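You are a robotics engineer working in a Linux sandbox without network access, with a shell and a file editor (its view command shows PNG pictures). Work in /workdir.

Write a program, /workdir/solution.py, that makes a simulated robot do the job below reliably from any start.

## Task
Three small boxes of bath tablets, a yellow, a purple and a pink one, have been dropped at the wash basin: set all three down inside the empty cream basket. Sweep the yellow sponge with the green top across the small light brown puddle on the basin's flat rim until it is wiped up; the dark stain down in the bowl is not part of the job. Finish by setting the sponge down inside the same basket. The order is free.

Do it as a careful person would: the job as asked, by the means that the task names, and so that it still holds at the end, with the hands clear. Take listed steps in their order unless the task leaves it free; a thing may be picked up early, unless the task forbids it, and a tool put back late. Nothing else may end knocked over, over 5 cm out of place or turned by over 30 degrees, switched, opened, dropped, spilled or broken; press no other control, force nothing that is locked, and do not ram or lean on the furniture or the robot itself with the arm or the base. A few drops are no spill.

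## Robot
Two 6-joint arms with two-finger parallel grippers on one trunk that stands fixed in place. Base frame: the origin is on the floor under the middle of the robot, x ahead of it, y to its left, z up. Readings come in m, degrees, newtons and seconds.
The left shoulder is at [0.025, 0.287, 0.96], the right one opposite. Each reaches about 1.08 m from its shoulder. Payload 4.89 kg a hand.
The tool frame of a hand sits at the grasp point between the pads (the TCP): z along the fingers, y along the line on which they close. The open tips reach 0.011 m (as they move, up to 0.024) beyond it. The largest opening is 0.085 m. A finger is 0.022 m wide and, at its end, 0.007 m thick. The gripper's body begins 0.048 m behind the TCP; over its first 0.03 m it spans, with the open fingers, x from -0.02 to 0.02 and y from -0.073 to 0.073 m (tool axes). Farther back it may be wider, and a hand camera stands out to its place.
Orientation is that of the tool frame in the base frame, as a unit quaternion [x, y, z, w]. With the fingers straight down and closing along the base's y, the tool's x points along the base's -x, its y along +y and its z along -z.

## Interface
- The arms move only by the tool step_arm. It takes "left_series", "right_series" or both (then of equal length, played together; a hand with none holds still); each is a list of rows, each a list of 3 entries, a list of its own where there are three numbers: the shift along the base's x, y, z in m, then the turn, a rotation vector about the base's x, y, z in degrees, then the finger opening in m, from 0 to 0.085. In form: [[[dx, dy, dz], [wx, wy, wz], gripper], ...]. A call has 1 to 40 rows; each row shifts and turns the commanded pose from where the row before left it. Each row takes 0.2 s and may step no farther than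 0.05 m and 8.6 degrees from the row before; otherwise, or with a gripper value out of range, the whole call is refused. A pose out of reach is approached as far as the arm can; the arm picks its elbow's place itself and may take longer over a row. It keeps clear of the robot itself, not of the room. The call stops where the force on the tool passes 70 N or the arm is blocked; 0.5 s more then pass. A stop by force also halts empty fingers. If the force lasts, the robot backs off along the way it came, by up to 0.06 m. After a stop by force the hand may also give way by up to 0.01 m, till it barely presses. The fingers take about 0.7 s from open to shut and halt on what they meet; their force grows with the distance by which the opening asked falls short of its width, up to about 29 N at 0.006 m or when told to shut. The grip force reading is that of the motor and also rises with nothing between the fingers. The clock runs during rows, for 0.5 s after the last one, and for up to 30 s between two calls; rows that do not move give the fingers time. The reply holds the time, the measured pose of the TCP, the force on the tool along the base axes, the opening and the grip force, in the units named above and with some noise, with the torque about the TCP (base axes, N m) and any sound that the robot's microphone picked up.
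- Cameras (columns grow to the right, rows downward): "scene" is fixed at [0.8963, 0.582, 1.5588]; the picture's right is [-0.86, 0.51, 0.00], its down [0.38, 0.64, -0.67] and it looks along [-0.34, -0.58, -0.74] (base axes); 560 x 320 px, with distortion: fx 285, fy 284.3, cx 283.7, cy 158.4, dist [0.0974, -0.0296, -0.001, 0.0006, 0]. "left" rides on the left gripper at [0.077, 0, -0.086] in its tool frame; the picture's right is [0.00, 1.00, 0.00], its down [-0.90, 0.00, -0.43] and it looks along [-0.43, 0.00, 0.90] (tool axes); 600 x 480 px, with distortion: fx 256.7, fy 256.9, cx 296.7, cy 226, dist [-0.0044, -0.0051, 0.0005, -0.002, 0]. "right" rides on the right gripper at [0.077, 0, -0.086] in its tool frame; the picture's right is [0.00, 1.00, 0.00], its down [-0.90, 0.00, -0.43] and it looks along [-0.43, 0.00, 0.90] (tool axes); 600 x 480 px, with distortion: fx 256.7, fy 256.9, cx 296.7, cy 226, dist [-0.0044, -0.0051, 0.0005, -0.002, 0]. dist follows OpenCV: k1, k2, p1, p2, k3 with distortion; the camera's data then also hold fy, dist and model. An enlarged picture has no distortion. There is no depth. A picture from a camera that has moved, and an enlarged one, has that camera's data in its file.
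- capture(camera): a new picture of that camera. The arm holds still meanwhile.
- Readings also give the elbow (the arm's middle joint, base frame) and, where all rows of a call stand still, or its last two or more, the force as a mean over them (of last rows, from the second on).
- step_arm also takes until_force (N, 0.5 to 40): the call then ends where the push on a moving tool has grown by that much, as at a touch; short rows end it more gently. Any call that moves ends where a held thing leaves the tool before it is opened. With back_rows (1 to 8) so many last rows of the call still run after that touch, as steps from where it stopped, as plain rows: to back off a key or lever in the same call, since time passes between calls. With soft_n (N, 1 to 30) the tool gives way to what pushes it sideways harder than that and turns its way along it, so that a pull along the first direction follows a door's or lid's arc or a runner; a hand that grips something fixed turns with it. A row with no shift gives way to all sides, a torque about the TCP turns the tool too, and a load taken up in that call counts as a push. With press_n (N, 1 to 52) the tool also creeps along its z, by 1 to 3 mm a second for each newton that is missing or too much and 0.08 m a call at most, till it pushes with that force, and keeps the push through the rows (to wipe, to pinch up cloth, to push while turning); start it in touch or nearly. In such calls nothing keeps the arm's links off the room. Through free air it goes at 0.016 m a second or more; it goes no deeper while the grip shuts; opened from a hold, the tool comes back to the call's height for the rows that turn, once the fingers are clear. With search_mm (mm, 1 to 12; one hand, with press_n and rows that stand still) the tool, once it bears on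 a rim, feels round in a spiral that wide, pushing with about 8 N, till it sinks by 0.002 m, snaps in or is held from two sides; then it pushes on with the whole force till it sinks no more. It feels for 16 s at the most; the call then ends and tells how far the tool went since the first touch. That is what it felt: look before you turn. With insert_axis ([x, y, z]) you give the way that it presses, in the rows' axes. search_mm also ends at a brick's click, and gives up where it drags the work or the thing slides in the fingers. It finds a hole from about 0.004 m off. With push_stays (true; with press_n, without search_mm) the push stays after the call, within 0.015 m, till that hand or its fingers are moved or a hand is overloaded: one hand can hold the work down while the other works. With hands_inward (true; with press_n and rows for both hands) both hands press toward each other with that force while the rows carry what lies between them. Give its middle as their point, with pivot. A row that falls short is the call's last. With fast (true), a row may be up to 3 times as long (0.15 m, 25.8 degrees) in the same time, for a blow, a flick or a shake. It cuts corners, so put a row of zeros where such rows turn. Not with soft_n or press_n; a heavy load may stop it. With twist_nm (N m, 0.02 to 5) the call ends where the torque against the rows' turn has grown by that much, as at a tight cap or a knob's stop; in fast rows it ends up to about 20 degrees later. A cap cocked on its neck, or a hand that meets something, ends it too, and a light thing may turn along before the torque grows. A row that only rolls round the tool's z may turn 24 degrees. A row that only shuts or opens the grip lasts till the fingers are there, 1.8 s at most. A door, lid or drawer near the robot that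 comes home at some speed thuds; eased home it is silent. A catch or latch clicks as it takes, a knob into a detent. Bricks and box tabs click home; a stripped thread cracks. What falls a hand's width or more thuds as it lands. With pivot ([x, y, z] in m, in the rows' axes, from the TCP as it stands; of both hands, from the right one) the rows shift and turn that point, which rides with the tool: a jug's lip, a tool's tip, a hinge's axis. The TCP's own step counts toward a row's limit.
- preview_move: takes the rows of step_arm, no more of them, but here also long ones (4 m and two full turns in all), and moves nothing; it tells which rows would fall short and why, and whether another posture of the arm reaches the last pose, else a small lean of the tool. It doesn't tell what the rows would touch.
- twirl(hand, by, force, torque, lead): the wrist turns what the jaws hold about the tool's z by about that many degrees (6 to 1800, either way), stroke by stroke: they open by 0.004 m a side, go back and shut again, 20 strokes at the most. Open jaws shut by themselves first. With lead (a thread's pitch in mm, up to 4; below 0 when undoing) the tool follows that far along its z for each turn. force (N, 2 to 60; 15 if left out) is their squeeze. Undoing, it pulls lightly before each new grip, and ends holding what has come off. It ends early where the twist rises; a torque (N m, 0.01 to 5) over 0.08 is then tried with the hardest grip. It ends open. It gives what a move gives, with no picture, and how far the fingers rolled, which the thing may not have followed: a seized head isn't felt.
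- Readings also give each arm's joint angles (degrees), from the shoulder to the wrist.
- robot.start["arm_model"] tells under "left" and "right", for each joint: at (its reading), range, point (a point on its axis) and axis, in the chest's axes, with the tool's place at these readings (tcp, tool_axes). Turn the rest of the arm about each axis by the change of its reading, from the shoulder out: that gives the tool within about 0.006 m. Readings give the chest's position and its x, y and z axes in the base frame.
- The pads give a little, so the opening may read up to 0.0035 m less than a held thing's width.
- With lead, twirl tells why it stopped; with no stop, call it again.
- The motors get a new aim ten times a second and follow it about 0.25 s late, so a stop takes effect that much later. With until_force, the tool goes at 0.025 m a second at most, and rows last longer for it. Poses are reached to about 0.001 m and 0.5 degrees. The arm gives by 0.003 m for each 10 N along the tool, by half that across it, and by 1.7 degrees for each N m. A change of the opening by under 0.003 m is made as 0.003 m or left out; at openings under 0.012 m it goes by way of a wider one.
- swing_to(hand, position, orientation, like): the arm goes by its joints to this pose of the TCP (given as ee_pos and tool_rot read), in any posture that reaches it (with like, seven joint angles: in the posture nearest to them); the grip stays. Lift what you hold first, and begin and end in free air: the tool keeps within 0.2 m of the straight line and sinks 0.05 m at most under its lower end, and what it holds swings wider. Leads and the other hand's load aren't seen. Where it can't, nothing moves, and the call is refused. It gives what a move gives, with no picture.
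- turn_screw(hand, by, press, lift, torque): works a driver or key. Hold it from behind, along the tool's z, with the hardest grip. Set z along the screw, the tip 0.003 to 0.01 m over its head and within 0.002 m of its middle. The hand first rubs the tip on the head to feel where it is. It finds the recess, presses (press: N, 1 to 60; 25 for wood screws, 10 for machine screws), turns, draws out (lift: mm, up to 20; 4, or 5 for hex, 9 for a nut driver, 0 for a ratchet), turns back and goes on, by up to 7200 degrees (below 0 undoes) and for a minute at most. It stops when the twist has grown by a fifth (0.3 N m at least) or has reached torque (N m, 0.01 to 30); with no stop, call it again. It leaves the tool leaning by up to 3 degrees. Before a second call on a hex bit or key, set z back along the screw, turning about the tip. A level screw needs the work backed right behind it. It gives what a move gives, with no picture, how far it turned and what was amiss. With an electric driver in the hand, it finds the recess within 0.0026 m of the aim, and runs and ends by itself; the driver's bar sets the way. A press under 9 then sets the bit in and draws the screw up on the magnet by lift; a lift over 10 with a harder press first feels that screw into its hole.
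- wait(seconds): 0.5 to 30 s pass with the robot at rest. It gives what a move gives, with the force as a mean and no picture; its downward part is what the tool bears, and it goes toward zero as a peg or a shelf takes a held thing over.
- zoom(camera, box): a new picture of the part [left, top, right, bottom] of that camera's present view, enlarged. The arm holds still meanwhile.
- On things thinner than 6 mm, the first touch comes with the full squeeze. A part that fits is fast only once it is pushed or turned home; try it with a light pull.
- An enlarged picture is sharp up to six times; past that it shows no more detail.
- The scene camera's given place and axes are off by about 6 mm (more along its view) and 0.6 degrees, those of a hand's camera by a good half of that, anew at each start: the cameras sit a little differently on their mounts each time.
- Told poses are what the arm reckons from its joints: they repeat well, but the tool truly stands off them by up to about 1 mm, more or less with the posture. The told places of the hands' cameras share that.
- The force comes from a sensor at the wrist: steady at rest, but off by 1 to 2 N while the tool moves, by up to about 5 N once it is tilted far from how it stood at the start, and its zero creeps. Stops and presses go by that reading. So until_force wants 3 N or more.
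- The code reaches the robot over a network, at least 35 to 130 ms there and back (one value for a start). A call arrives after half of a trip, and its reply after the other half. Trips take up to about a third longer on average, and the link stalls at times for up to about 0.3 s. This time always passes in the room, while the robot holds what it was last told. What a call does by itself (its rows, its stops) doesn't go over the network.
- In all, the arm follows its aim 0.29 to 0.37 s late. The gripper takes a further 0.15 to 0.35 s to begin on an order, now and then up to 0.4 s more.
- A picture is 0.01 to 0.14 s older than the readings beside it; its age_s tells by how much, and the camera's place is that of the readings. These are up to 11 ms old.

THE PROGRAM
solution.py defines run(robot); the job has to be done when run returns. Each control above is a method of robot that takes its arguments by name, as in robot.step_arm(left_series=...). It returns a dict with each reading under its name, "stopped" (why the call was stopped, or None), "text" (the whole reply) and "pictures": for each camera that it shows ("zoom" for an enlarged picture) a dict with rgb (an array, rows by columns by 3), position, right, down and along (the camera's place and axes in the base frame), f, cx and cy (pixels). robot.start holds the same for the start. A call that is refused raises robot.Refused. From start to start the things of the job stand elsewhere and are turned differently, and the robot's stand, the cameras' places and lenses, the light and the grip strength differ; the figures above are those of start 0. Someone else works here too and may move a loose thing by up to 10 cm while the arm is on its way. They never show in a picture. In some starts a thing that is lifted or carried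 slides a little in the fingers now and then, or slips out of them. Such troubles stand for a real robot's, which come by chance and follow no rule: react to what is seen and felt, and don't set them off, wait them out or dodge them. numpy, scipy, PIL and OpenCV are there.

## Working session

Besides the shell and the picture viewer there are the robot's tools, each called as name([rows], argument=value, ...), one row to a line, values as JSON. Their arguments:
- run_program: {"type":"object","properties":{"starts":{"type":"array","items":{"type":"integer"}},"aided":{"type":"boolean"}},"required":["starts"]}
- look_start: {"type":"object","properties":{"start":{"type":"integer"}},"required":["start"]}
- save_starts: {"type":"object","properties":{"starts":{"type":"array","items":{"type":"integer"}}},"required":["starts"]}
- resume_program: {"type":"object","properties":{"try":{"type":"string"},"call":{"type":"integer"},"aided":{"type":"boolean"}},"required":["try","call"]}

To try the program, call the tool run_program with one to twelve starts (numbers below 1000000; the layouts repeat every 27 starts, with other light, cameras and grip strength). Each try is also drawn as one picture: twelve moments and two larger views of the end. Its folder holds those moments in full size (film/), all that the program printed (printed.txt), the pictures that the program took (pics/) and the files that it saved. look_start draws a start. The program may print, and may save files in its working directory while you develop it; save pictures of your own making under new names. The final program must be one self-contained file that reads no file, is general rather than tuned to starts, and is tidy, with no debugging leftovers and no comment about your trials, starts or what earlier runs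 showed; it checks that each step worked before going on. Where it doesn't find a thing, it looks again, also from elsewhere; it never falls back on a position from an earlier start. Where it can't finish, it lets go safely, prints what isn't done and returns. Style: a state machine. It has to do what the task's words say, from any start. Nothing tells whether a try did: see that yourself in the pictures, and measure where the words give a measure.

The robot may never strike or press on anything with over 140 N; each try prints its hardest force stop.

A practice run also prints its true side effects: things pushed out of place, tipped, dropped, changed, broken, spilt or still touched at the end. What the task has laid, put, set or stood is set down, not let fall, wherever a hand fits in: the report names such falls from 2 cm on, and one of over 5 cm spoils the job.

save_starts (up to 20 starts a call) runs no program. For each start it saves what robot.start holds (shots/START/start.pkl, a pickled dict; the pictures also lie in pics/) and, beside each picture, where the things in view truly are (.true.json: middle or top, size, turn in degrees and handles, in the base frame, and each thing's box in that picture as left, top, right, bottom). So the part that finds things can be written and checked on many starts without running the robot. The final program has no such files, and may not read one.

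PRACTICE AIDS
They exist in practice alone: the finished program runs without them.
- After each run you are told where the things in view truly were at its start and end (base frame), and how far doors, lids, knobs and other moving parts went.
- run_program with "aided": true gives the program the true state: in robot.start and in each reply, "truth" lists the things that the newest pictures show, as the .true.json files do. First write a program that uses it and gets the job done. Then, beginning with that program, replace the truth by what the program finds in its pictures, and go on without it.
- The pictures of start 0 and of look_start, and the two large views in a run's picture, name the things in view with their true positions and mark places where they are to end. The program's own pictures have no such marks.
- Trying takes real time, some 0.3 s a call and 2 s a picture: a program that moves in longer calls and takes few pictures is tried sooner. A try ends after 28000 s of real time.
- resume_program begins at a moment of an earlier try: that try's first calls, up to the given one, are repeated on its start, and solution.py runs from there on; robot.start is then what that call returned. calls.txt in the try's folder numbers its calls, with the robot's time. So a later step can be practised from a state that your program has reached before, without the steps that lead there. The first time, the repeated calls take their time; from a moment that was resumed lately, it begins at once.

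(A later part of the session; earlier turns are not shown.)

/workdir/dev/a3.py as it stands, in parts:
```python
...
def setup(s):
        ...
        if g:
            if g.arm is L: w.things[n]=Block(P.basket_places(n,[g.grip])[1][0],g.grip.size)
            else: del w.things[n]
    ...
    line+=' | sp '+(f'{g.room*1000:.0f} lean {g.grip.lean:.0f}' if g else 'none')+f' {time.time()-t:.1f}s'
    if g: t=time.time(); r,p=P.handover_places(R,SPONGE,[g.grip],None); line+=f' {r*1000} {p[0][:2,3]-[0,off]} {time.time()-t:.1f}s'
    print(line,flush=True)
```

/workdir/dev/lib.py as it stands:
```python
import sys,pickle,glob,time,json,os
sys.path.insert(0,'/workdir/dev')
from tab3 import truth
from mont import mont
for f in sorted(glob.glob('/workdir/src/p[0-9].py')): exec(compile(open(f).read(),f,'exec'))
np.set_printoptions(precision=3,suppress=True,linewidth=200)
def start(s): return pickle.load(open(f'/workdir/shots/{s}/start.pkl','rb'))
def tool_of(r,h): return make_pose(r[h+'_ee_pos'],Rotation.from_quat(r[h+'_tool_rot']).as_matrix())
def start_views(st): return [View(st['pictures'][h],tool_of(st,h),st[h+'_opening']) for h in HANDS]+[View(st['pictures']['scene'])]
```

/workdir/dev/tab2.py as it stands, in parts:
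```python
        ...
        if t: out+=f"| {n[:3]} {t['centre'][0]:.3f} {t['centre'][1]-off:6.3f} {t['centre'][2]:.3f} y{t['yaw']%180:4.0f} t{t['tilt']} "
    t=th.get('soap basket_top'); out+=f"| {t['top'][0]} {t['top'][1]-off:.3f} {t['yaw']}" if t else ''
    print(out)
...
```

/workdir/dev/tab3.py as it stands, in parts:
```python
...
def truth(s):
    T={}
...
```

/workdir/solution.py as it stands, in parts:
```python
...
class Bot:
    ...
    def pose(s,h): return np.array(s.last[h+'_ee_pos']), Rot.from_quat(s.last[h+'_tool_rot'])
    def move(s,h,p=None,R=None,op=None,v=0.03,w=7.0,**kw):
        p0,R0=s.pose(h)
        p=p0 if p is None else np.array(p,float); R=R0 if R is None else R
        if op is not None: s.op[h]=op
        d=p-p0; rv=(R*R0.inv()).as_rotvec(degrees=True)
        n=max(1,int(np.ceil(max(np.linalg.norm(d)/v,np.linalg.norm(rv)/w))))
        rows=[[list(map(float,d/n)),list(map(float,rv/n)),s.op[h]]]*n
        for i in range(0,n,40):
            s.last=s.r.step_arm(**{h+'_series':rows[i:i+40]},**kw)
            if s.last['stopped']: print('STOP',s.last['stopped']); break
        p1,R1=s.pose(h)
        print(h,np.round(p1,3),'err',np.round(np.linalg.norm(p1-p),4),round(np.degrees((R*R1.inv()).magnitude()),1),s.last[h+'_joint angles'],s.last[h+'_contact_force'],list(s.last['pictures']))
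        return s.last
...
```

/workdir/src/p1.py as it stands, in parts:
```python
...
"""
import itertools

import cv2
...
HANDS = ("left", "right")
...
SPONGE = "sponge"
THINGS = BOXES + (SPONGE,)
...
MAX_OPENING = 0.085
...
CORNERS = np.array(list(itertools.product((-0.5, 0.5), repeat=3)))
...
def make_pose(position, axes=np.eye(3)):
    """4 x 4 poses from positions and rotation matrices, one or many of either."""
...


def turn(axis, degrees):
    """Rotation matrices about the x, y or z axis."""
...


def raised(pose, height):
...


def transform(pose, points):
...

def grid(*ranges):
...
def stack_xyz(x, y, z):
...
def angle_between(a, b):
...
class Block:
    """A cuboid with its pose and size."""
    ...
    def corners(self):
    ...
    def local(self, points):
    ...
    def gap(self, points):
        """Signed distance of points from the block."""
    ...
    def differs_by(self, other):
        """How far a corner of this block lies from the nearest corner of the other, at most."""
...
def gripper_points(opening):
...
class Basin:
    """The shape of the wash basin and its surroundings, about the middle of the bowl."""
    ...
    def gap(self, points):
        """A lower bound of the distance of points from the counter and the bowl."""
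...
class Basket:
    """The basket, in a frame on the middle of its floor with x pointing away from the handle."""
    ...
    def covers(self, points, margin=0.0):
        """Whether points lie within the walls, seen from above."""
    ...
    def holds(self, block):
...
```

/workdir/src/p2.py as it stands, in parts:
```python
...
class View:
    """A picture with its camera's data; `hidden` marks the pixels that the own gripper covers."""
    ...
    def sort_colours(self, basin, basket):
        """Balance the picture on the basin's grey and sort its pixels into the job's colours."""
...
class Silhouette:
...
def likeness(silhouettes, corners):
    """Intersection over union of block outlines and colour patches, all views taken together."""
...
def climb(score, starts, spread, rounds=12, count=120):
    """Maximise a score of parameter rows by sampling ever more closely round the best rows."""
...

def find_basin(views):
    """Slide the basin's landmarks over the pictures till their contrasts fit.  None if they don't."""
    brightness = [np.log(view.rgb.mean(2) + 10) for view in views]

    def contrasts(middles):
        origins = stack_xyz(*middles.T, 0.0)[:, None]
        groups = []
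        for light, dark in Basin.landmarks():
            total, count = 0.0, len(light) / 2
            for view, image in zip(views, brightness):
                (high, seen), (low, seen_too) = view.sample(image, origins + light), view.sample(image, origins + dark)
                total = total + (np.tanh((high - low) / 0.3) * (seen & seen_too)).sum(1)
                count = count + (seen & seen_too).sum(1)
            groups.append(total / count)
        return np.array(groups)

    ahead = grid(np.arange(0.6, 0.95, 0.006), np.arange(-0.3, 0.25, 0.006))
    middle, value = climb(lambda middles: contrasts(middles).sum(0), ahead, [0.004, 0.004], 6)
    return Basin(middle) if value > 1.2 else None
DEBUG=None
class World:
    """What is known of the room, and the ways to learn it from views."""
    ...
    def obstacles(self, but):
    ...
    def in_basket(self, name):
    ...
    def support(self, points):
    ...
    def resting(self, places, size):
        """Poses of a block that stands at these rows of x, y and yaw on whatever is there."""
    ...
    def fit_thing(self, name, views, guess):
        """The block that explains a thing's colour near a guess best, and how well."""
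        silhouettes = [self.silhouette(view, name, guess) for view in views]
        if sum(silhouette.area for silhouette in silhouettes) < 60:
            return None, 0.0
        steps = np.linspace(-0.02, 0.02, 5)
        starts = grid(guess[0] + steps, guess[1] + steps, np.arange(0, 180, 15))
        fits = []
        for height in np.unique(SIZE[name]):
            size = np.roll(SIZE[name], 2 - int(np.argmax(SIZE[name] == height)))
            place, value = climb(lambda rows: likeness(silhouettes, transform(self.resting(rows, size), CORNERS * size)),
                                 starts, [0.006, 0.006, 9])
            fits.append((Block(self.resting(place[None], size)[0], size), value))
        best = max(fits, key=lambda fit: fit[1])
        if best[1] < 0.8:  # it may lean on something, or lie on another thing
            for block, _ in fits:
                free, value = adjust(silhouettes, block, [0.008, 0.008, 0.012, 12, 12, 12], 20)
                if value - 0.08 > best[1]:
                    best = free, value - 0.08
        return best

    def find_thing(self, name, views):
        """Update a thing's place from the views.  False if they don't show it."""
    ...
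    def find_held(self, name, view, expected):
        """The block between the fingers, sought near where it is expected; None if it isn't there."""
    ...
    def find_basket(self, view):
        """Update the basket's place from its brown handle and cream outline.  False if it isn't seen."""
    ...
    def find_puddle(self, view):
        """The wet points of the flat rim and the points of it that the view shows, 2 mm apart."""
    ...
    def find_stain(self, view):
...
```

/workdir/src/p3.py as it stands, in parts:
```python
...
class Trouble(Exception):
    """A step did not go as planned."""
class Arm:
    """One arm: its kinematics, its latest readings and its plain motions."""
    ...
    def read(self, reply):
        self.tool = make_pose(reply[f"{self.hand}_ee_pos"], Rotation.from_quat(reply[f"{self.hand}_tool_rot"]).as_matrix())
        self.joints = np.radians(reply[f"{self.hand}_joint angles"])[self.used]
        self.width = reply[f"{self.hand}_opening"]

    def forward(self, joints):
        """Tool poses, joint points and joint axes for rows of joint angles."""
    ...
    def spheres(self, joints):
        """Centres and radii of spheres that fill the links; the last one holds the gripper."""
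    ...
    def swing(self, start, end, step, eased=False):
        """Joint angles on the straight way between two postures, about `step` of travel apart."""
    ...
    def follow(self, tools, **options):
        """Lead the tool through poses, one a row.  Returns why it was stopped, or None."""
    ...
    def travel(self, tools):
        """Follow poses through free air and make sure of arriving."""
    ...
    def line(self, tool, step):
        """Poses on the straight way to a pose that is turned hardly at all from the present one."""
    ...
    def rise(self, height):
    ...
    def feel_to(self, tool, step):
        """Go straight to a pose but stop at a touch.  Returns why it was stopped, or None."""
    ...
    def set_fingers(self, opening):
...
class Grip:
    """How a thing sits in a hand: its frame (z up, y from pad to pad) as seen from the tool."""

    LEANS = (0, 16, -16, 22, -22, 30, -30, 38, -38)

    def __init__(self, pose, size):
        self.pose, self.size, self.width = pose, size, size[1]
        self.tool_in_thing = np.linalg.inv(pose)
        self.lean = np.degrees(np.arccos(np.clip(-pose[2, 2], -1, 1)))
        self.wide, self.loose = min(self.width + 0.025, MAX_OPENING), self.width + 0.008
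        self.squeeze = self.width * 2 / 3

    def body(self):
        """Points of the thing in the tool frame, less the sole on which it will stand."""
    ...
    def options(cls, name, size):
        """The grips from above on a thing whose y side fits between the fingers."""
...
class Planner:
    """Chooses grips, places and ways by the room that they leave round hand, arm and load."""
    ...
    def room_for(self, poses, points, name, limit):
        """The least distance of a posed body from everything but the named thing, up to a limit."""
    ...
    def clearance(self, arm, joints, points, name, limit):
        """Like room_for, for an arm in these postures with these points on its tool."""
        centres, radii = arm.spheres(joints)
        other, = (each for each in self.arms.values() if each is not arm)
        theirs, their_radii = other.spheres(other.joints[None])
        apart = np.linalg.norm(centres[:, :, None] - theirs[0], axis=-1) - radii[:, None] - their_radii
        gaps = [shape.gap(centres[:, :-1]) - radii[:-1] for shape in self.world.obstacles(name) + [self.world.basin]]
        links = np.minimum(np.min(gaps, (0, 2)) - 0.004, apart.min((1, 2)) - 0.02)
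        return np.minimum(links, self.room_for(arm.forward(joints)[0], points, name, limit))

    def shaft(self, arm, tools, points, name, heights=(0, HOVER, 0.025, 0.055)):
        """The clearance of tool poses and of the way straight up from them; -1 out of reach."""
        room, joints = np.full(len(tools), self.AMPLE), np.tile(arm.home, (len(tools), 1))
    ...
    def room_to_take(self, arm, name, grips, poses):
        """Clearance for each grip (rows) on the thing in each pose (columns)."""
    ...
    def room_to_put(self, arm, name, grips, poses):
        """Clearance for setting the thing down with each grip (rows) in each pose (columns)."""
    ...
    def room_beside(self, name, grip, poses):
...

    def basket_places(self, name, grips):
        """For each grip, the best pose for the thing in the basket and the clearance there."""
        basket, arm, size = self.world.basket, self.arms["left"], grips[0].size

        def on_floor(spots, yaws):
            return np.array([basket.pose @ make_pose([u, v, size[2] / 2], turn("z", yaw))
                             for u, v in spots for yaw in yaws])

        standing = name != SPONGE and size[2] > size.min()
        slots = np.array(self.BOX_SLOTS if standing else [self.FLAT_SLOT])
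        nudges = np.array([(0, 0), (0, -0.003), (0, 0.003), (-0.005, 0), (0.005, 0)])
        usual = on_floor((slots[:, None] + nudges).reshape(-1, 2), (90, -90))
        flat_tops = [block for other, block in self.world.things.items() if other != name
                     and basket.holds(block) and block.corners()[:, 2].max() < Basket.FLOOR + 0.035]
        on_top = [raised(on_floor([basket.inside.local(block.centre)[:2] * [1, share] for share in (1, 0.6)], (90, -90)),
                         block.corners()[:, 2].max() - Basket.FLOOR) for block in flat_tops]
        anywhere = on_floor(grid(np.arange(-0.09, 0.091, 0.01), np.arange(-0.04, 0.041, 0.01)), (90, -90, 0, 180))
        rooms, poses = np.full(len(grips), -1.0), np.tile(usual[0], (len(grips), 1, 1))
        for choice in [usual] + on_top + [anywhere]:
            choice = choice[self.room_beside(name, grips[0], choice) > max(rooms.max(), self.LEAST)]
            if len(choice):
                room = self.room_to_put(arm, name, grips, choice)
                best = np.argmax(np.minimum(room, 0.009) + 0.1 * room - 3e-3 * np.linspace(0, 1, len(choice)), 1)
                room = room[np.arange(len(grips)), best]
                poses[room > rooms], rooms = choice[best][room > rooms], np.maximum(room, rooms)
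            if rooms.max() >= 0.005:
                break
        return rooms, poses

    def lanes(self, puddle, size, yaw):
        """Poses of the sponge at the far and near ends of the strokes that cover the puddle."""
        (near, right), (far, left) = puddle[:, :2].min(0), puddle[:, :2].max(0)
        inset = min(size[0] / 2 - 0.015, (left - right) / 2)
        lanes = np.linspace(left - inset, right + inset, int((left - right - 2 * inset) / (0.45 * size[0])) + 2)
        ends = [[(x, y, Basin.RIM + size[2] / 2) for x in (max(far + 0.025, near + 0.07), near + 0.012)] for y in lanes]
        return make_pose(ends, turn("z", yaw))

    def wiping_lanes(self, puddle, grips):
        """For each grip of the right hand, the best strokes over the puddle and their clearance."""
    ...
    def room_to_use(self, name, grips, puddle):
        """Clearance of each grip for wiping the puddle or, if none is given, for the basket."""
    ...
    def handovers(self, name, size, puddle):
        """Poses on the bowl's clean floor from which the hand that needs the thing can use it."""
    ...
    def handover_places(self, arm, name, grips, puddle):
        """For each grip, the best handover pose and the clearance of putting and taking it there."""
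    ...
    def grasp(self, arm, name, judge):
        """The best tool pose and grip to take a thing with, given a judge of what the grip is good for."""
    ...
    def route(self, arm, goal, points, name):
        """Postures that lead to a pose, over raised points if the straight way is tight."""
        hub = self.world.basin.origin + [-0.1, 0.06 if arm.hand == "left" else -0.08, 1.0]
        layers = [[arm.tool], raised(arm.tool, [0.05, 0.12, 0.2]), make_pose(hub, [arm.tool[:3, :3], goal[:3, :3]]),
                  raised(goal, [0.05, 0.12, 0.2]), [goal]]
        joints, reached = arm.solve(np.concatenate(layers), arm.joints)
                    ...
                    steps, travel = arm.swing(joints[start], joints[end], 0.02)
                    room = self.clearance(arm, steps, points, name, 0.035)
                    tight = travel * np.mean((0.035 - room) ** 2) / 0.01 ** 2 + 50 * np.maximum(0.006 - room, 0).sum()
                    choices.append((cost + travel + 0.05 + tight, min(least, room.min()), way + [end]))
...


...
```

```bash
cd /workdir; cat > dev/a4.py <<'E'
__name__='x'
exec(open('/workdir/dev/a3.py').read())
w,arms,P,off=setup(0); L,R=arms['left'],arms['right']
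for n in BOXES:
    g=P.grasp(L,n,lambda gs:P.room_to_use(n,gs,None)); print(n,g and (g.room,g.grip.lean))
    gr=Grip.options(n,SIZE[n])[3]
    r,p=P.basket_places(n,[gr]); w.things[n]=Block(p[0],gr.size); print(r,w.basket.inside.local(p[0][:3,3]))
gs=Grip.options(SPONGE,SIZE[SPONGE]); print(P.room_to_use(SPONGE,gs,None)*1000)
p,r=P.handovers(SPONGE,SIZE[SPONGE],None); print(len(p))
poses=make_pose([0.74,0.11,0.659],turn('z',np.arange(0,360,20)))
print((P.room_to_take(L,SPONGE,gs,poses)*1000).round()); print((P.room_to_put(R,SPONGE,gs,poses)*1000).round())
E
python dev/a4.py
```

```text
yellow box (np.float64(0.012), np.float64(16.000000000000018))
[0.009] [ 0.054  0.04  -0.003]
purple box (np.float64(0.010874287991088012), np.float64(15.999999999999995))
[0.01] [ 0.054  0.005 -0.003]
pink box (np.float64(0.012), np.float64(16.000000000000018))
[0.008] [ 0.054 -0.03  -0.003]
[-25.566  10.     10.     10.     10.      9.      9.      1.167   1.167]
100
[[    7.     7.     7.     7.     7.     7.     7.     7. -1000.     7.     7.     7.     7.     7.     7.     7.     7.     7.]
 [   12.    12.    12.    12.    -8.   -23.   -32.   -32. -1000.   -24.   -12.     1.    12.    12.    12.    12.    12.    12.]
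 [  -24.   -12.     1.    12.    12.    12.    12.    12. -1000.    12.    12.    12.    12.    -8.   -23.   -32.   -32.   -26.]
 [   12.    12.    12.    10.   -14.   -34.   -35.   -17. -1000.    -7.    -2.     9.    12.    12.    12.    12.    12.    12.]
 [   -7.    -2.     9.    12.    12.    12.    12.    12. -1000.    12.    12.    12.    10.   -14.   -34.   -35.   -17.    -8.]
 [   12.    12.    12.     1.   -25.   -48.   -17.    -6. -1000.   -11.    -1.    12.    12.    12.    12.    12.    12.    12.]
 [  -17.    -4.    12.    12.    12.    12.    12.    12. -1000.    12.    12.    12.     1.   -25.   -48.   -17.   -21.   -21.]
 [   12.    12.     5.   -10.   -32.   -39.   -21.   -19. -1000.   -21.   -23.   -11.    12.    12.    12.    12. -1000. -1000.]
 [  -29.   -23.   -11.    12.    12.    12.    12. -1000. -1000.    12.    12.     5.   -10.   -32.   -39.   -29.   -33.   -33.]]
[[   12.    12.    12.    12.    12.    12.    12.    12.    12.    12.    12.    12.    12.    12.    12.    12.    12.    12.]
 [-1000. -1000. -1000. -1000. -1000.    12.    12.    12.    12.    12.    12.    12.    12.    12.    12.    12.    12.    12.]
 [    8.    12.    12.    12.    12.    12.    12.    12.    12. -1000. -1000. -1000. -1000. -1000.    12.    10.     6.     6.]
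 [-1000. -1000. -1000. -1000. -1000.    12.    12.    12.    12.    12.    12.    12.    12.    12.    12.    12.    12. -1000.]
 [   -4.     9.    12.    12.    12.    12.    12.    12. -1000. -1000. -1000. -1000. -1000. -1000.     5.    -2.    -6.    -7.]
 [-1000. -1000. -1000. -1000. -1000. -1000.    12.     9.     6.    -5.   -12.   -12.    -4.    12.    12.    12.    12. -1000.]
 [  -17.   -12.   -12.    -4.    12.    12.    12.    12. -1000. -1000. -1000. -1000. -1000. -1000. -1000.   -17.   -21.   -21.]
 [-1000. -1000. -1000. -1000. -1000. -1000.   -20.   -16.   -19.   -27.   -34.   -46.   -37.   -17.    12.    12.    12. -1000.]
 [  -29.   -34.   -46.   -37.   -17.    12.    12.    12. -1000. -1000. -1000. -1000. -1000. -1000. -1000.   -29.   -33.   -33.]]
```

```bash
cd /workdir; sed -i 's|if g.arm is L: w.things\[n\]=Block(P.basket_places(n,\[g.grip\])\[1\]\[0\],g.grip.size)|if g.arm is L: w.things[n]=Block(P.basket_places(n,[g.grip])[1][0],g.grip.size); line+=str(w.basket.inside.local(w.things[n].centre)[:2])|; s|{p\[0\]\[:2,3\]-\[0,off\]}|{None if p[0] is None else p[0][:2,3]-[0,off]}|' dev/a3.py; python dev/a3.py 0 1 2 10 | tail -4
```

```text
0 | yell L 12 lean 16 0.2s[0.054 0.005] | purp L 12 lean 16 1.4s[-0.06 -0.02] | pink L 11 lean 16 0.5s[ 0.054 -0.03 ] | sp 11 lean 38 0.0s [-1000.] None 0.0s
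1 | yell L 12 lean 16 0.2s[0.054 0.005] | purp L 12 lean 16 2.2s[-0.05 -0.03] | pink L 12 lean 16 1.0s[-0.05  0.01] | sp 11 lean 38 0.1s [-1000.] None 0.0s
2 | yell L 12 lean 16 0.1s[0.054 0.005] | purp L 12 lean 16 2.6s[-0.06 -0.02] | pink L 11 lean 16 0.9s[-0.01 -0.02] | sp 11 lean 38 0.0s [-1000.] None 0.0s
10 | yell L 12 lean 16 0.2s[0.054 0.005] | purp L 12 lean 16 1.6s[-0.05 -0.03] | pink L 12 lean 16 0.2s[-0.05  0.01] | sp 11 lean 38 0.0s [-1000.] None 0.0s
```

```bash
cd /workdir; python - <<'E'
s=open('src/p3.py').read()
a=s.index('    def basket_places(self'); b=s.index('    def lanes(self')
s=s[:a]+'''    def basket_spots(self, name, size):
        """Poses in the basket worth trying: the next free slot, else on a flat box, else anywhere."""
        basket = self.world.basket

        def on_floor(spots, yaws=(90, -90)):
            return np.array([basket.pose @ make_pose([u, v, size[2] / 2], turn("z", yaw))
                             for u, v in spots for yaw in yaws])

        nudges = np.array([(0, 0), (0, 0.003), (0, -0.003), (-0.005, 0), (0.005, 0)])
        standing = name != SPONGE and size[2] > size.min()
        groups = [on_floor(nudges + slot) for slot in (self.BOX_SLOTS if standing else [self.FLAT_SLOT])]
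        for other, block in self.world.things.items():
            top = block.corners()[:, 2].max() - Basket.FLOOR
            if other not in (name, SPONGE) and not standing and basket.holds(block) and top < 0.03:
                groups.append(raised(on_floor(nudges + basket.inside.local(block.centre)[:2] * [1, 0.6]), top))
        groups.append(on_floor(grid(np.arange(0.08, -0.081, -0.01), np.arange(0.04, -0.041, -0.01))))
        grips, best, best_room = Grip.options(name, size), groups[0], -1.0
        for poses in groups:
            poses = poses[self.room_beside(name, grips[0], poses) > self.LEAST]
            room = self.room_to_put(self.arms["left"], name, grips[1:7], poses).max() if len(poses) else -1.0
            if room > best_room:
                best, best_room = poses, room
            if best_room >= 0.005:
                break
        return best

    def basket_places(self, name, grips):
        """For each grip of the left hand, its best pose in the basket and the clearance there."""
        if name != SPONGE and grips[0].size[0] > grips[0].width:  # a box goes in held by its ends
            return np.full(len(grips), -1.0), [None] * len(grips)
        poses = self.basket_spots(name, grips[0].size)
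        room = self.room_to_put(self.arms["left"], name, grips, poses)
        best = np.argmax(np.minimum(room, 0.009) + 0.1 * room - 1e-3 * np.linspace(0, 1, len(poses)), 1)
        return room[np.arange(len(grips)), best], poses[best]

'''+s[b:]
s=s.replace("LEANS = (0, 16, -16, 22, -22, 30, -30, 38, -38)","LEANS = (0, 16, -16, 22, -22, 30, -30, 38, -38, 45, -45)")
open('src/p3.py','w').write(s)
s=open('src/p2.py').read()
s=s.replace('''        steps = np.linspace(-0.02, 0.02, 5)
''','''        known = self.things.get(name)

        def score(rows):
            poses = self.resting(rows, size)
            moved = np.linalg.norm(poses[:, :3, 3] - known.centre, axis=1) if known else 0.0
            return likeness(silhouettes, transform(poses, CORNERS * size)) - np.minimum(moved, 0.03)

        steps = np.linspace(-0.02, 0.02, 5)
''')
s=s.replace('''            place, value = climb(lambda rows: likeness(silhouettes, transform(self.resting(rows, size), CORNERS * size)),
                                 starts, [0.006, 0.006, 9])
''','''            place, value = climb(score, starts, [0.006, 0.006, 9])
''')
s=s.replace('''        best = max(fits, key=lambda fit: fit[1])
        if best[1] < 0.8:''','''        if known:
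            fits.append((known, likeness(silhouettes, known.corners()[None])[0] + 0.01))
        best = max(fits, key=lambda fit: fit[1])
        if best[1] < 0.78:''')
open('src/p2.py','w').write(s)
s=open('src/p1.py').read()
s=s.replace("import itertools\n","import enum\nimport itertools\n")
open('src/p1.py','w').write(s)
E
cat > src/p4.py <<'E'


# ------------------------------------------------------------------ the job

State = enum.Enum("State", "SURVEY CHOOSE PLAN APPROACH GRASP WIPE CARRY SET_DOWN RECOVER INSPECT DONE")


def pointing(yaw=0, ahead=0, right=0):
    """Tool axes with the fingers down, turned about the vertical, then tipped ahead or to the right."""
    return turn("x", -right) @ turn("y", -ahead) @ turn("z", yaw) @ turn("y", 180)


class Job:
    """The state machine.  Each state's method does one step, checks it and names the next state."""

    STATIONS = {  # hand, place from the middle of the bowl, tool axes
        "left rest": ("left", (-0.2, 0.27, 1.1), pointing()),
        "right rest": ("right", (-0.255, -0.23, 1.08), pointing(ahead=15)),
        "bowl": ("left", (-0.04, 0.03, 0.97), pointing()),
        "basket": ("left", (-0.015, 0.35, 1.02), pointing()),
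        "rim": ("right", (-0.09, -0.25, 0.96), pointing(90, right=25)),
        "bowl, right": ("right", (-0.06, -0.1, 0.97), pointing(90)),
        "bowl, left": ("left", (-0.03, 0.13, 0.97), pointing(-90)),
        "back": ("left", (0.0, 0.12, 1.0), pointing(ahead=22))}
    SEARCH = ("bowl", "basket", "rim", "bowl, right", "bowl, left", "back")
    MOST_STEPS, MOST_TROUBLES, MOST_WIPES = 260, 7, 4

    def __init__(self, robot):
        self.robot = robot
        self.arms = {hand: Arm(robot, hand) for hand in HANDS}
        self.world = self.planner = None
        self.name = self.grasp = None  # the thing in work and how it is to be taken
        self.arm = self.grip = None    # the arm in work and its grip while it holds the thing
        self.target = None             # where the held thing is to stand
        self.puddle = None             # the wet points that were last seen
        self.dry = self.swept = False  # the rim was seen dry; it was swept since it was last seen
        self.wipes = self.looks = self.inspections = 0
        self.delivered, self.troubles = set(), dict.fromkeys(THINGS + (None,), 0)

    def run(self):
        steps = {State.SURVEY: self.survey, State.CHOOSE: self.choose, State.PLAN: self.plan,
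                 State.APPROACH: self.approach, State.GRASP: self.take, State.WIPE: self.wipe,
                 State.CARRY: self.carry, State.SET_DOWN: self.set_down, State.RECOVER: self.recover,
                 State.INSPECT: self.inspect}
        state = State.SURVEY
        for _ in range(self.MOST_STEPS):
            if DEBUG: DEBUG("state", state.name, self.name, self, None)
            try:
                state = steps[state]()
            except (Trouble, self.robot.Refused) as trouble:
                print(f"{state.name.lower()}, {self.name or 'looking round'}: {trouble}")
                self.troubles[self.name] += 1
                state = State.RECOVER
            if state is State.DONE or self.troubles[None] >= self.MOST_TROUBLES:
                break
        self.finish()

    # -------------------------------------------------------------- shared steps

    def go(self, arm, tool):
        """Take an arm through free air to a pose, with whatever it holds."""
        loaded = self.grip is not None and arm is self.arm
        points = gripper_points(self.grip.width if loaded else arm.opening)
        if loaded:
            points = np.vstack([points, self.grip.body()])
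        way = self.planner.route(arm, tool, points, self.name if loaded else None)
        for start, end in zip(way, way[1:]):
            arm.travel(arm.forward(arm.swing(start, end, 0.025 if loaded else 0.035, eased=True)[0])[0])

    def station(self, name):
        hand, place, axes = self.STATIONS[name]
        return self.arms[hand], make_pose(self.world.basin.origin + place, axes)

    def rest(self, hand):
        arm, tool = self.station(f"{hand} rest")
        if np.linalg.norm(arm.tool[:3, 3] - tool[:3, 3]) > 0.03:
            self.go(arm, tool)

    def work_at(self, arm, tool):
        """Go to a pose once the other arm is out of the way."""
        self.rest("right" if arm.hand == "left" else "left")
        self.go(arm, tool)

    def look(self, arm):
        view = arm.view()
        view.sort_colours(self.world.basin, self.world.basket)
        return view

    def look_from(self, station):
        arm, tool = self.station(station)
        self.work_at(arm, tool)
        if arm.opening < MAX_OPENING and not (self.grip and arm is self.arm):
            arm.set_fingers(MAX_OPENING)
        return self.look(arm)

    def notice(self, view):
        """Update the things that are not in a hand; returns the names of those seen."""
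        names = [name for name in THINGS[::-1] if not (self.grip and name == self.name)]
        return {name for name in names if self.world.find_thing(name, [view])}

    def seek(self, name):
        """Look for a thing from one station after another."""
        first = ("rim",) if name == SPONGE and not self.wipes else ()
        for station in first + self.SEARCH:
            if name in self.notice(self.look_from(station)):
                return
        raise Trouble("it is nowhere to be seen")

    def seek_basket(self):
        for station in ("basket", "left rest", "bowl, left"):
            view = self.look_from(station)
            if self.world.find_basket(view):
                return view
        raise Trouble("the basket is nowhere to be seen")

    def check_rim(self):
        """Find the puddle, or what is left of it; only a clear view of its place shows it dry."""
        for station in ("rim", "right rest", "bowl, right"):
            view = self.look_from(station)
            self.notice(view)
            patches, seen = self.world.find_puddle(view)
            if DEBUG: DEBUG("puddle", station, patches, seen, [view])
            if self.puddle is None and patches and len(patches[0]) > 100:
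                self.puddle = patches[0]
                return
            if self.puddle is not None:
                middle = self.puddle.mean(0)
                left_over = [patch for patch in patches if np.linalg.norm(patch.mean(0) - middle) < 0.1]
                shown = (np.linalg.norm(self.puddle[::5, None] - seen[np.linalg.norm(seen - middle, axis=1) < 0.1],
                                        axis=-1).min(1, initial=1) < 0.003).mean()
                if left_over or shown > 0.95:
                    self.puddle = np.vstack([self.puddle] + left_over)
                    self.dry, self.swept = not left_over, False
                    return
        raise Trouble("the puddle's place can't be seen")

    def check_grip(self):
        """Look how the thing sits in the hand, and raise Trouble if it is gone."""
        view = self.look(self.arm)
        held = self.world.find_held(self.name, view, Block(self.arm.tool @ self.grip.pose, self.grip.size))
        if held is None or (self.name != SPONGE and self.arm.width < self.grip.squeeze + 0.003):
            self.grip = None
            raise Trouble("it is not in the hand")
        self.grip = Grip(np.linalg.inv(self.arm.tool) @ held.pose, held.size)
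        return view

    def to_wipe(self):
        """The puddle if the thing in work is wanted for wiping, else None."""
        wanted = self.name == SPONGE and not (self.dry or self.swept) and self.wipes < self.MOST_WIPES
        return self.puddle if wanted else None

    def destination(self):
        """Where the held thing goes next: into the basket if this grip can do it, else to a handover."""
        if self.arm.hand == "left" and self.to_wipe() is None:
            (room,), (pose,) = self.planner.basket_places(self.name, [self.grip])
            if room > Planner.LEAST:
                return pose
        (room,), (pose,) = self.planner.handover_places(self.arm, self.name, [self.grip], self.to_wipe())
        if room < Planner.LEAST:
            raise Trouble("no free place to set it down")
        return pose

    def let_go(self):
        """Lower the held thing into the bowl till it touches, and open the hand."""
        spot = self.world.basin.origin + [-0.01, 0.06 if self.arm.hand == "left" else -0.06, 0.85]
        self.go(self.arm, make_pose(spot, pointing()))
        self.arm.feel_to(raised(self.arm.tool, Basin.FLOOR - spot[2]), 0.004)
        self.grip = None
        self.world.things.pop(self.name, None)
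        self.arm.set_fingers(MAX_OPENING)
        self.arm.rise(0.12)

    # -------------------------------------------------------------- states

    def survey(self):
        """Find the basin, the basket, the stain and the things."""
        if self.world is None:
            views = [arm.view() if self.troubles[None] else arm.view(self.robot.start) for arm in self.arms.values()]
            basin = find_basin(views + [View(self.robot.start["pictures"]["scene"])])
            if basin is None:
                for arm in self.arms.values():
                    arm.travel(arm.line(make_pose([-0.02, -0.05 * arm.tool[1, 3], 0.02]) @ arm.tool, 0.01))
                raise Trouble("the basin is not recognised")
            self.world = World(basin)
            self.planner = Planner(self.world, self.arms)
        basket_view = self.seek_basket()
        bowl_view = self.look_from("bowl")
        self.world.basin = find_basin([basket_view, bowl_view], self.world.basin) or self.world.basin
        self.world.find_stain(bowl_view)
        self.notice(bowl_view)
        return State.CHOOSE

    def choose(self):
        """The boxes, nearest to the basket first; then the sponge."""
        world, self.name, self.looks = self.world, None, 0
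        todo = [name for name in THINGS if name not in self.delivered and self.troubles[name] < self.MOST_TROUBLES]
        if not todo:
            return State.INSPECT
        self.name = max(todo, key=lambda name: (name != SPONGE, name in world.things and world.things[name].centre[1] + 9))
        if self.name == SPONGE and not self.dry and (self.puddle is None or self.swept):
            self.check_rim()
        if self.name not in world.things:
            self.seek(self.name)
        return State.PLAN

    def plan(self):
        """Take the thing with the hand that needs it if there is room, else for a handover."""
        planner, name, puddle = self.planner, self.name, self.to_wipe()
        user = self.arms["left" if puddle is None else "right"]
        self.rest("right" if user.hand == "left" else "left") if self.arm is None else None
        grasp = planner.grasp(user, name, lambda grips: planner.room_to_use(name, grips, puddle))
        for arm in self.arms.values():
            if grasp is None or grasp.room < Planner.ENOUGH:
                other = planner.grasp(arm, name, lambda grips: planner.handover_places(arm, name, grips, puddle)[0])
                if other and (grasp is None or other.room > grasp.room + 0.003):
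                    grasp = other
        if grasp is None:
            raise Trouble("no grasp with room round it")
        self.grasp, self.arm = grasp, grasp.arm
        return State.APPROACH

    def approach(self):
        """Hover over the thing and make sure that it still stands as planned."""
        planned = self.world.things[self.name]
        self.arm.opening = self.grasp.grip.wide
        self.work_at(self.arm, raised(self.grasp.tool, Planner.HOVER))
        if self.name not in self.notice(self.look(self.arm)):
            raise Trouble("it is not where it was")
        self.looks += 1
        if self.world.things[self.name].differs_by(planned) < (0.003 if self.looks < 3 else 0.007):
            return State.GRASP
        if self.looks > 6:
            raise Trouble("its place doesn't become clear")
        return State.PLAN

    def take(self):
        """Come down round the thing, close on it, lift it and see that it came along."""
        arm, grip, planned = self.arm, self.grasp.grip, self.world.things[self.name]
        if arm.feel_to(self.grasp.tool, 0.005):
            raise Trouble("the hand touched something on the way down")
        seen = self.world.find_thing(self.name, [self.look(arm)])
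        if not seen or self.world.things[self.name].differs_by(planned) > 0.011:
            raise Trouble("it is not between the fingers")
        arm.set_fingers(grip.squeeze)
        if self.name != SPONGE and abs(arm.width - grip.width) > 0.007:
            raise Trouble(f"the fingers closed to {arm.width:.3f} m")
        self.grip, self.looks = grip, 0
        del self.world.things[self.name]
        arm.rise(Planner.HOVER)
        self.check_grip()
        return self.onward()

    def onward(self):
        """The state that follows once the thing is safely in the hand."""
        puddle, self.target = self.to_wipe(), None
        if puddle is not None and self.arm.hand == "right":
            if self.planner.wiping_lanes(puddle, [self.grip])[0][0] > Planner.LEAST:
                return State.WIPE
        return State.CARRY

    def wipe(self):
        """Press the sponge on the rim and sweep it to and fro over the puddle, lane by lane."""
        arm = self.arm
        lanes = self.planner.wiping_lanes(self.puddle, [self.grip])[1][0] @ self.grip.tool_in_thing
        self.work_at(arm, raised(lanes[0, 0], 0.04))
        if not arm.feel_to(raised(lanes[0, 0], -0.012), 0.003) or arm.tool[2, 3] > lanes[0, 0, 2, 3] + 0.02:
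            raise Trouble("the sponge did not come down on the rim")
        self.wipes += 1
        for far, near in lanes:
            ends = [arm.tool[:2, 3], far[:2, 3], near[:2, 3], far[:2, 3]]
            path = np.vstack([np.linspace(a, b, int(np.linalg.norm(b - a) / 0.009) + 4)[1:] for a, b in zip(ends, ends[1:])])
            stopped = arm.follow(make_pose(stack_xyz(*path.T, arm.tool[2, 3]), far[:3, :3]),
                                 press_n=6.0, insert_axis=[0, 0, -1])
            if stopped:
                raise Trouble(f"the stroke was stopped: {stopped}")
        self.swept = True
        arm.rise(0.06)
        self.check_grip()
        return State.CARRY

    def carry(self):
        """Bring the thing over its place and make sure that grip and place are still as planned."""
        if self.target is None:
            self.target = self.destination()
        planned = self.target @ self.grip.tool_in_thing
        self.work_at(self.arm, raised(planned, Planner.HOVER))
        view = self.check_grip()
        if self.world.basket.covers(self.target[:3, 3]):
            if not self.world.find_basket(view):
                self.notice(self.seek_basket())
                self.target = None
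                raise Trouble("the basket is not where it was")
        self.notice(view)
        self.target, self.looks = self.destination(), self.looks + 1
        now = self.target @ self.grip.tool_in_thing
        if np.linalg.norm(now[:3, 3] - planned[:3, 3]) < 0.012 and angle_between(now, planned) < 6:
            self.go(self.arm, raised(now, Planner.HOVER))
            return State.SET_DOWN
        if self.looks > 5:
            raise Trouble("the place for it doesn't become clear")
        return State.CARRY

    def set_down(self):
        """Lower the thing till it stands, let go, rise and see where it is."""
        arm, tool = self.arm, self.target @ self.grip.tool_in_thing
        if not (arm.feel_to(raised(tool, 0.012), 0.005) or arm.feel_to(raised(tool, -0.015), 0.002)):
            raise Trouble("it met no ground")
        if arm.tool[2, 3] > tool[2, 3] + 0.006:
            self.check_grip()
            sole = Block(arm.tool @ self.grip.pose, self.grip.size).corners()[:, 2].min()
            if sole > self.target[2, 3] - self.grip.size[2] / 2 + 0.008:
                raise Trouble("something is in its way")
        arm.set_fingers(self.grip.loose)
        self.world.things[self.name], self.grip = Block(arm.tool @ self.grip.pose, self.grip.size), None
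        arm.rise(Planner.HOVER)
        if not self.world.find_thing(self.name, [self.look(arm)]):
            raise Trouble("it is not where it was set down")
        if self.world.in_basket(self.name):
            self.delivered.add(self.name)
        return State.CHOOSE

    def recover(self):
        """Get clear, find out whether the hand still holds the thing, and else look for it anew."""
        if self.name is None:
            return State.SURVEY
        arm, self.looks = self.arm, 0
        if arm is not None:
            if self.grip is None and arm.opening < arm.width + 0.003:
                arm.set_fingers(min(arm.width + 0.012, MAX_OPENING))
            height = np.clip(self.world.support(arm.tool[:3, 3]) + 0.13 - arm.tool[2, 3], 0, 0.1)
            if height > 0.005:
                arm.follow(arm.line(raised(arm.tool, height), 0.01))
        if self.grip is not None:
            self.check_grip()
            if self.troubles[self.name] < self.MOST_TROUBLES:
                return self.onward()
            self.let_go()
        self.world.things.pop(self.name, None)
        return State.CHOOSE

    def inspect(self):
        """See that all lies in the basket; what has left it is fetched again."""
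        seen = self.notice(self.seek_basket())
        sponge = self.world.things.get(SPONGE)
        for name in sorted(self.delivered):
            covered = name != SPONGE and sponge and sponge.gap(self.world.things[name].centre) < 0.03
            if not (self.world.in_basket(name) and (name in seen or covered)):
                self.delivered.remove(name)
                self.troubles[name] += 1
                del self.world.things[name]
        left_over = [name for name in THINGS if name not in self.delivered and self.troubles[name] < self.MOST_TROUBLES]
        return State.CHOOSE if left_over else State.DONE

    def finish(self):
        """Leave the hands empty and clear, and tell what is not done."""
        try:
            if self.grip is not None:
                self.let_go()
            for hand in HANDS if self.world else ():
                self.rest(hand)
        except (Trouble, self.robot.Refused) as trouble:
            print(f"Not done: clearing the hands ({trouble}).")
        undone = [f"the {name} is not set down in the basket" for name in THINGS if name not in self.delivered]
        undone += [] if self.dry else ["the puddle is not wiped up"]
        print("Not done: " + "; ".join(undone) + "." if undone else "Done: the rim is dry and all lies in the basket.")


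def run(robot):
    Job(robot).run()
E
python - <<'E'
s=open('/workdir/src/p2.py').read()
s=s.replace('def find_basin(views):','def find_basin(views, near=None):')
s=s.replace('''    ahead = grid(np.arange(0.6, 0.95, 0.006), np.arange(-0.3, 0.25, 0.006))
    middle, value = climb(lambda middles: contrasts(middles).sum(0), ahead, [0.004, 0.004], 6)
''','''    places = grid(np.arange(0.6, 0.95, 0.006), np.arange(-0.3, 0.25, 0.006))
    if near:
        places = places[np.linalg.norm(places - near.origin[:2], axis=1) < 0.04]
    middle, value = climb(lambda middles: contrasts(middles).sum(0), places, [0.004, 0.004], 6)
    if DEBUG: DEBUG("basin", "", middle, value, views)
''')
open('/workdir/src/p2.py','w').write(s)
s=open('/workdir/src/p4.py').read()
s=s.replace('''        self.rest("right" if user.hand == "left" else "left") if self.arm is None else None
''','')
open('/workdir/src/p4.py','w').write(s)
s=open('/workdir/src/p3.py').read()
s=s.replace('''        centres, radii = arm.spheres(joints)
        other, = (each for each in self.arms.values() if each is not arm)
        theirs, their_radii = other.spheres(other.joints[None])
        apart = np.linalg.norm(centres[:, :, None] - theirs[0], axis=-1) - radii[:, None] - their_radii
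        gaps = [shape.gap(centres[:, :-1]) - radii[:-1] for shape in self.world.obstacles(name) + [self.world.basin]]
        links = np.minimum(np.min(gaps, (0, 2)) - 0.004, apart.min((1, 2)) - 0.02)
        return np.minimum(links, self.room_for(arm.forward(joints)[0], points, name, limit))
''','''        centres, radii = arm.spheres(joints)
        gaps = [shape.gap(centres[:, :-1]) - radii[:-1] for shape in self.world.obstacles(name) + [self.world.basin]]
        return np.minimum(np.min(gaps, (0, 2)) - 0.004, self.room_for(arm.forward(joints)[0], points, name, limit))

    def arms_apart(self, arm, joints):
        """The distance of an arm in these postures from the other arm as it stands."""
        other, = (each for each in self.arms.values() if each is not arm)
        (centres, radii), (theirs, their_radii) = arm.spheres(joints), other.spheres(other.joints[None])
        return (np.linalg.norm(centres[:, :, None] - theirs[0], axis=-1) - radii[:, None] - their_radii).min((1, 2))
''')
s=s.replace("room = self.clearance(arm, steps, points, name, 0.035)\n","room = np.minimum(self.clearance(arm, steps, points, name, 0.035), self.arms_apart(arm, steps))\n")
open('/workdir/src/p3.py','w').write(s)
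E
cat > src/debug.py <<'E'


# ---- development harness
import pickle as _pk, time as _tm
_TN={'yellow box':'yuzu bath tablet box','purple box':'lavender bath tablet box','pink box':'blossom bath tablet box','sponge':'sponge'}
class _Spy:
    def __init__(s,r):
        s.r=r; s.start=r.start; s.Refused=r.Refused; s.last=r.start; s.truth={}; s.shots=[]; s.job=None; s.note(r.start)
    def note(s,rep):
        if rep.get('truth') is not None and rep.get('pictures'):
            for t in rep['truth']:
                k=t['name']+('_top' if 'top' in t else '')
                old=s.truth.get(k)
                if old and 'centre' in t and k not in _TN.values() and np.linalg.norm(np.subtract(old['centre'],t['centre']))>0.003: print('   !! moved',k,old['centre'],t['centre'],old.get('yaw'),t.get('yaw'))
                s.truth[k]=t
            s.fresh={t['name'] for t in rep['truth']}
    def step_arm(s,**kw):
        rep=s.last=s.r.step_arm(**kw)
        h='left' if 'left_series' in kw else 'right'
        if rep['stopped'] or 'press_n' in kw or 'ound' in rep['text'] or 'hear' in rep['text']:
            extra=[l for l in rep['text'].split('\n') if not l.startswith(('left_','right_','chest','time_s'))]
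            print('   ..',h,'t',rep['time_s'],rep[h+'_ee_pos'],'F',rep[h+'_contact_force'],'w',rep[h+'_opening'],' / '.join(extra)[:260])
        return rep
    def capture(s,camera):
        rep=s.r.capture(camera=camera); s.note(rep); j=s.job; a=j.arms[camera]; w=j.world
        s.shots.append(dict(hand=camera,picture=rep['pictures'][camera],tool=a.tool,width=a.width,truth=dict(s.truth),state=s.state,name=j.name,time=s.last['time_s'],
            grip=j.grip and (j.grip.pose,j.grip.size),basin=w and w.basin.origin,basket=w and w.basket and w.basket.place,things=w and {k:(b.pose,b.size) for k,b in w.things.items()}))
        return rep
def run(robot):
    global DEBUG
    spy=_Spy(robot); np.set_printoptions(precision=3,suppress=True,linewidth=200); t0=_tm.process_time()
    def DEBUG(kind,name,a,b,views):
        n=len(spy.shots)-1
        if kind=='state':
            spy.job=b; spy.state=name; extra=''
            if name=='APPROACH': g=b.grasp; extra=f'{g.arm.hand} room {g.room*1000:.0f} lean {g.grip.lean:.0f} w {g.grip.width} camup {g.tool[2,0]>0}'
            if name=='SET_DOWN': extra=f'{b.target[:3,3]} uv {b.world.basket.inside.local(b.target[:3,3])[:2]} lean {b.grip.lean:.0f} w {b.arm.width}'
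            print(f"[{spy.last['time_s']:.0f}s cpu {_tm.process_time()-t0:.0f}] {name} {a or ''} {extra}")
        elif kind in('thing','held'):
            if a is None: 
                if name==spy.job.name: print(f'   #{n} {kind} {name} none')
                return
            t=spy.truth.get(_TN[name]); e=''
            if t and _TN[name] in spy.fresh:
                e=f" err {((a.centre-t['centre'])*1000).round().astype(int)}"
                if 'tilt' in t: e+=f" true tilt {t['tilt']}"
                if 'yaw' in t and t['tilt']<5 and name!=SPONGE:
                    ax=a.pose[:3,np.argmax(a.size*(1-abs(a.pose[2,:3])))]; e+=f" dyaw {(np.degrees(np.arctan2(ax[1],ax[0]))-t['yaw']+90)%180-90:.0f}"
            thin=a.pose[:3,np.argmin(a.size)]
            if name==spy.job.name or b>0.6: print(f"   #{n} {kind} {name} {b:.2f} {a.centre} thin-elev {np.degrees(np.arcsin(min(1,abs(thin[2])))):.0f}{e}")
        elif kind=='basket':
            t=spy.truth.get('soap basket_top')
            print(f'   #{n} basket {b:.2f}',a and a.place,'' if not(a and t) else f"err {((a.place[:2]-t['top'][:2])*1000).round()} {(a.place[2]-t['yaw']-90+180)%360-180:.1f}")
        elif kind=='basin': print('   basin',a,f'{b:.2f}')
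        elif kind=='route':
            if b<0.012: print('   route',name,[int(i) for i in a],f'least {b*1000:.0f}')
        elif kind=='puddle': print(f'   #{n} puddle',name,[(len(p),p.min(0)[:2],p.max(0)[:2]) for p in a],len(b))
    try: Job(spy).run()
    finally: _pk.dump(spy.shots,open('shots.pkl','wb'))
E
cat > build.sh <<'E'
#!/bin/bash
# build.sh dev | final
cd /workdir
if [ "$1" = final ]; then cat src/p[0-9].py | grep -v 'DEBUG' > solution.py; else cat src/p[0-9].py src/debug.py > solution.py; fi
python -c "import ast;ast.parse(open('solution.py').read())" && wc -l solution.py
E
chmod +x build.sh; ./build.sh dev; python dev/a3.py $(seq 1 26)
```

```text
1355 solution.py
1 | yell none 0.1s R 11 w0.06 lean 0 2.7s | purp L 10 lean 22 0.1s[0.054 0.037] | pink L 11 lean 16 0.1s[0.054 0.002] | sp 12 lean 45 0.1s [10.488] [0.76  0.132] 0.5s
2 | yell none 0.1s R 10 w0.022 lean 0 2.5s | purp L 10 lean 30 0.2s[0.054 0.037] | pink L 10 lean 22 0.2s[0.054 0.002] | sp 12 lean 45 0.1s [10.488] [0.76  0.132] 0.5s
3 | yell L 10 lean 22 0.1s[0.054 0.037] | purp L 11 lean 16 0.1s[0.054 0.002] | pink none 0.0s R 10 w0.022 lean 0 1.2s | sp 12 lean 45 0.1s [10.488] [0.76  0.132] 0.3s
4 | yell L 6 lean 22 0.1s R 10 w0.06 lean 0 1.4s | purp L 10 lean 30 0.1s[0.054 0.037] | pink none 0.0s R 11 w0.022 lean 0 1.3s | sp 12 lean 45 0.1s [11.] [0.76  0.132] 0.3s
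5 | yell L 9 lean 22 0.1s[0.054 0.04 ] | purp L 11 lean 16 0.1s[0.054 0.005] | pink L 6 lean 30 0.1s R 11 w0.022 lean 0 1.3s | sp 12 lean 45 0.1s [10.661] [0.76  0.132] 0.3s
6 | yell none 0.1s R 10 w0.022 lean 0 1.3s | purp L 10 lean 22 0.1s[0.054 0.037] | pink none 0.0s R 11 w0.06 lean 0 1.2s | sp 12 lean 45 0.1s [11.] [0.76  0.132] 0.3s
7 | yell L 11 lean 22 0.1s[0.054 0.037] | purp L 11 lean 16 0.1s[0.054 0.002] | pink none 0.0s R 10 w0.06 lean 0 1.3s | sp 12 lean 45 0.1s [10.488] [0.76  0.132] 0.3s
8 | yell L 10 lean 30 0.1s[0.054 0.037] | purp L 11 lean 16 0.1s[0.054 0.002] | pink L 10 lean 16 0.2s[ 0.054 -0.033] | sp 12 lean 45 0.1s [10.] [0.76  0.132] 0.4s
9 | yell none 0.1s R 10 w0.06 lean 0 2.8s | purp L 10 lean 30 0.1s[0.054 0.037] | pink none 0.0s R 11 w0.022 lean 0 2.3s | sp 12 lean 45 0.1s [11.] [0.76  0.132] 0.4s
10 | yell L 10 lean 30 0.2s[0.054 0.037] | purp L 11 lean 16 0.2s[0.054 0.002] | pink L 10 lean 16 0.1s[ 0.054 -0.033] | sp 12 lean 45 0.1s [10.] [0.76  0.132] 0.5s
11 | yell L 10 lean 22 0.1s[0.054 0.037] | purp L 11 lean 16 0.2s[0.054 0.002] | pink L 10 lean 16 0.2s[ 0.054 -0.033] | sp 12 lean 45 0.1s [10.] [0.76  0.132] 0.5s
12 | yell L 10 lean 22 0.1s[0.054 0.037] | purp L 11 lean 16 0.1s[0.054 0.002] | pink L 10 lean 16 0.2s[ 0.054 -0.033] | sp 12 lean 45 0.1s [10.] [0.76  0.132] 0.4s
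13 | yell L 10 lean 30 0.2s[0.054 0.037] | purp L 11 lean 16 0.2s[0.054 0.002] | pink L 10 lean 16 0.2s[ 0.054 -0.033] | sp 12 lean 45 0.1s [10.] [0.76  0.132] 0.5s
14 | yell L 10 lean 22 0.2s[0.054 0.037] | purp L 11 lean 16 0.2s[0.054 0.002] | pink L 10 lean 16 0.1s[ 0.054 -0.033] | sp 12 lean 45 0.1s [10.] [0.76  0.132] 0.5s
15 | yell none 0.1s R 10 w0.022 lean 0 2.4s | purp L 10 lean 30 0.2s[0.054 0.037] | pink L 10 lean 22 0.1s[0.054 0.002] | sp 12 lean 45 0.1s [10.488] [0.76  0.132] 0.4s
16 | yell L 10 lean 30 0.2s[0.054 0.037] | purp L 11 lean 16 0.2s[0.054 0.002] | pink L 2 lean 38 0.1s R 10 w0.022 lean 0 2.4s | sp 12 lean 45 0.1s [10.488] [0.76  0.132] 0.4s
17 | yell L 10 lean 22 0.2s[0.054 0.037] | purp L 11 lean 16 0.2s[0.054 0.002] | pink L 4 lean 30 0.1s R 10 w0.022 lean 0 2.1s | sp 12 lean 45 0.1s [10.488] [0.76  0.132] 0.4s
18 | yell none 0.1s R 10 w0.06 lean 0 2.3s | purp L 9 lean 22 0.1s[0.054 0.04 ] | pink L 11 lean 16 0.1s[0.054 0.005] | sp 12 lean 45 0.1s [10.661] [0.76  0.132] 0.4s
19 | yell none 0.1s R 10 w0.022 lean 0 2.3s | purp L 10 lean 30 0.1s[0.054 0.037] | pink none 0.0s R 11 w0.06 lean 0 2.4s | sp 12 lean 45 0.1s [11.] [0.76  0.132] 0.4s
20 | yell L 10 lean 22 0.2s[0.054 0.037] | purp L 11 lean 16 0.2s[0.054 0.002] | pink none 0.0s R 10 w0.06 lean 0 2.2s | sp 12 lean 45 0.1s [10.488] [0.76  0.132] 0.4s
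21 | yell L 10 lean 22 0.2s[0.054 0.037] | purp L 11 lean 16 0.2s[0.054 0.002] | pink L 10 lean 16 0.2s[ 0.054 -0.033] | sp 12 lean 45 0.1s [10.001] [0.76  0.132] 0.5s
22 | yell L 9 lean 22 0.1s[0.054 0.04 ] | purp L 11 lean 16 0.2s[0.054 0.005] | pink L 11 lean 16 0.2s[ 0.054 -0.03 ] | sp 12 lean 45 0.1s [10.] [0.76  0.132] 0.5s
23 | yell L 10 lean 22 0.2s[0.054 0.037] | purp L 11 lean 16 0.2s[0.054 0.002] | pink L 10 lean 16 0.2s[ 0.054 -0.033] | sp 12 lean 45 0.1s [10.] [0.76  0.132] 0.5s
24 | yell none 0.1s R 10 w0.06 lean 0 2.2s | purp L 10 lean 22 0.2s[0.054 0.037] | pink L 8 lean 30 0.1s[0.054 0.002] | sp 12 lean 45 0.1s [10.488] [0.76  0.132] 0.5s
25 | yell L 9 lean 22 0.1s[0.054 0.04 ] | purp L 11 lean 16 0.2s[0.054 0.005] | pink none 0.0s R 11 w0.022 lean 0 2.1s | sp 12 lean 45 0.1s [10.661] [0.76  0.132] 0.4s
26 | yell L 10 lean 30 0.2s[0.054 0.037] | purp L 11 lean 16 0.2s[0.054 0.002] | pink none 0.0s R 10 w0.022 lean 0 1.7s | sp 12 lean 45 0.1s [10.488] [0.76  0.132] 0.4s
```

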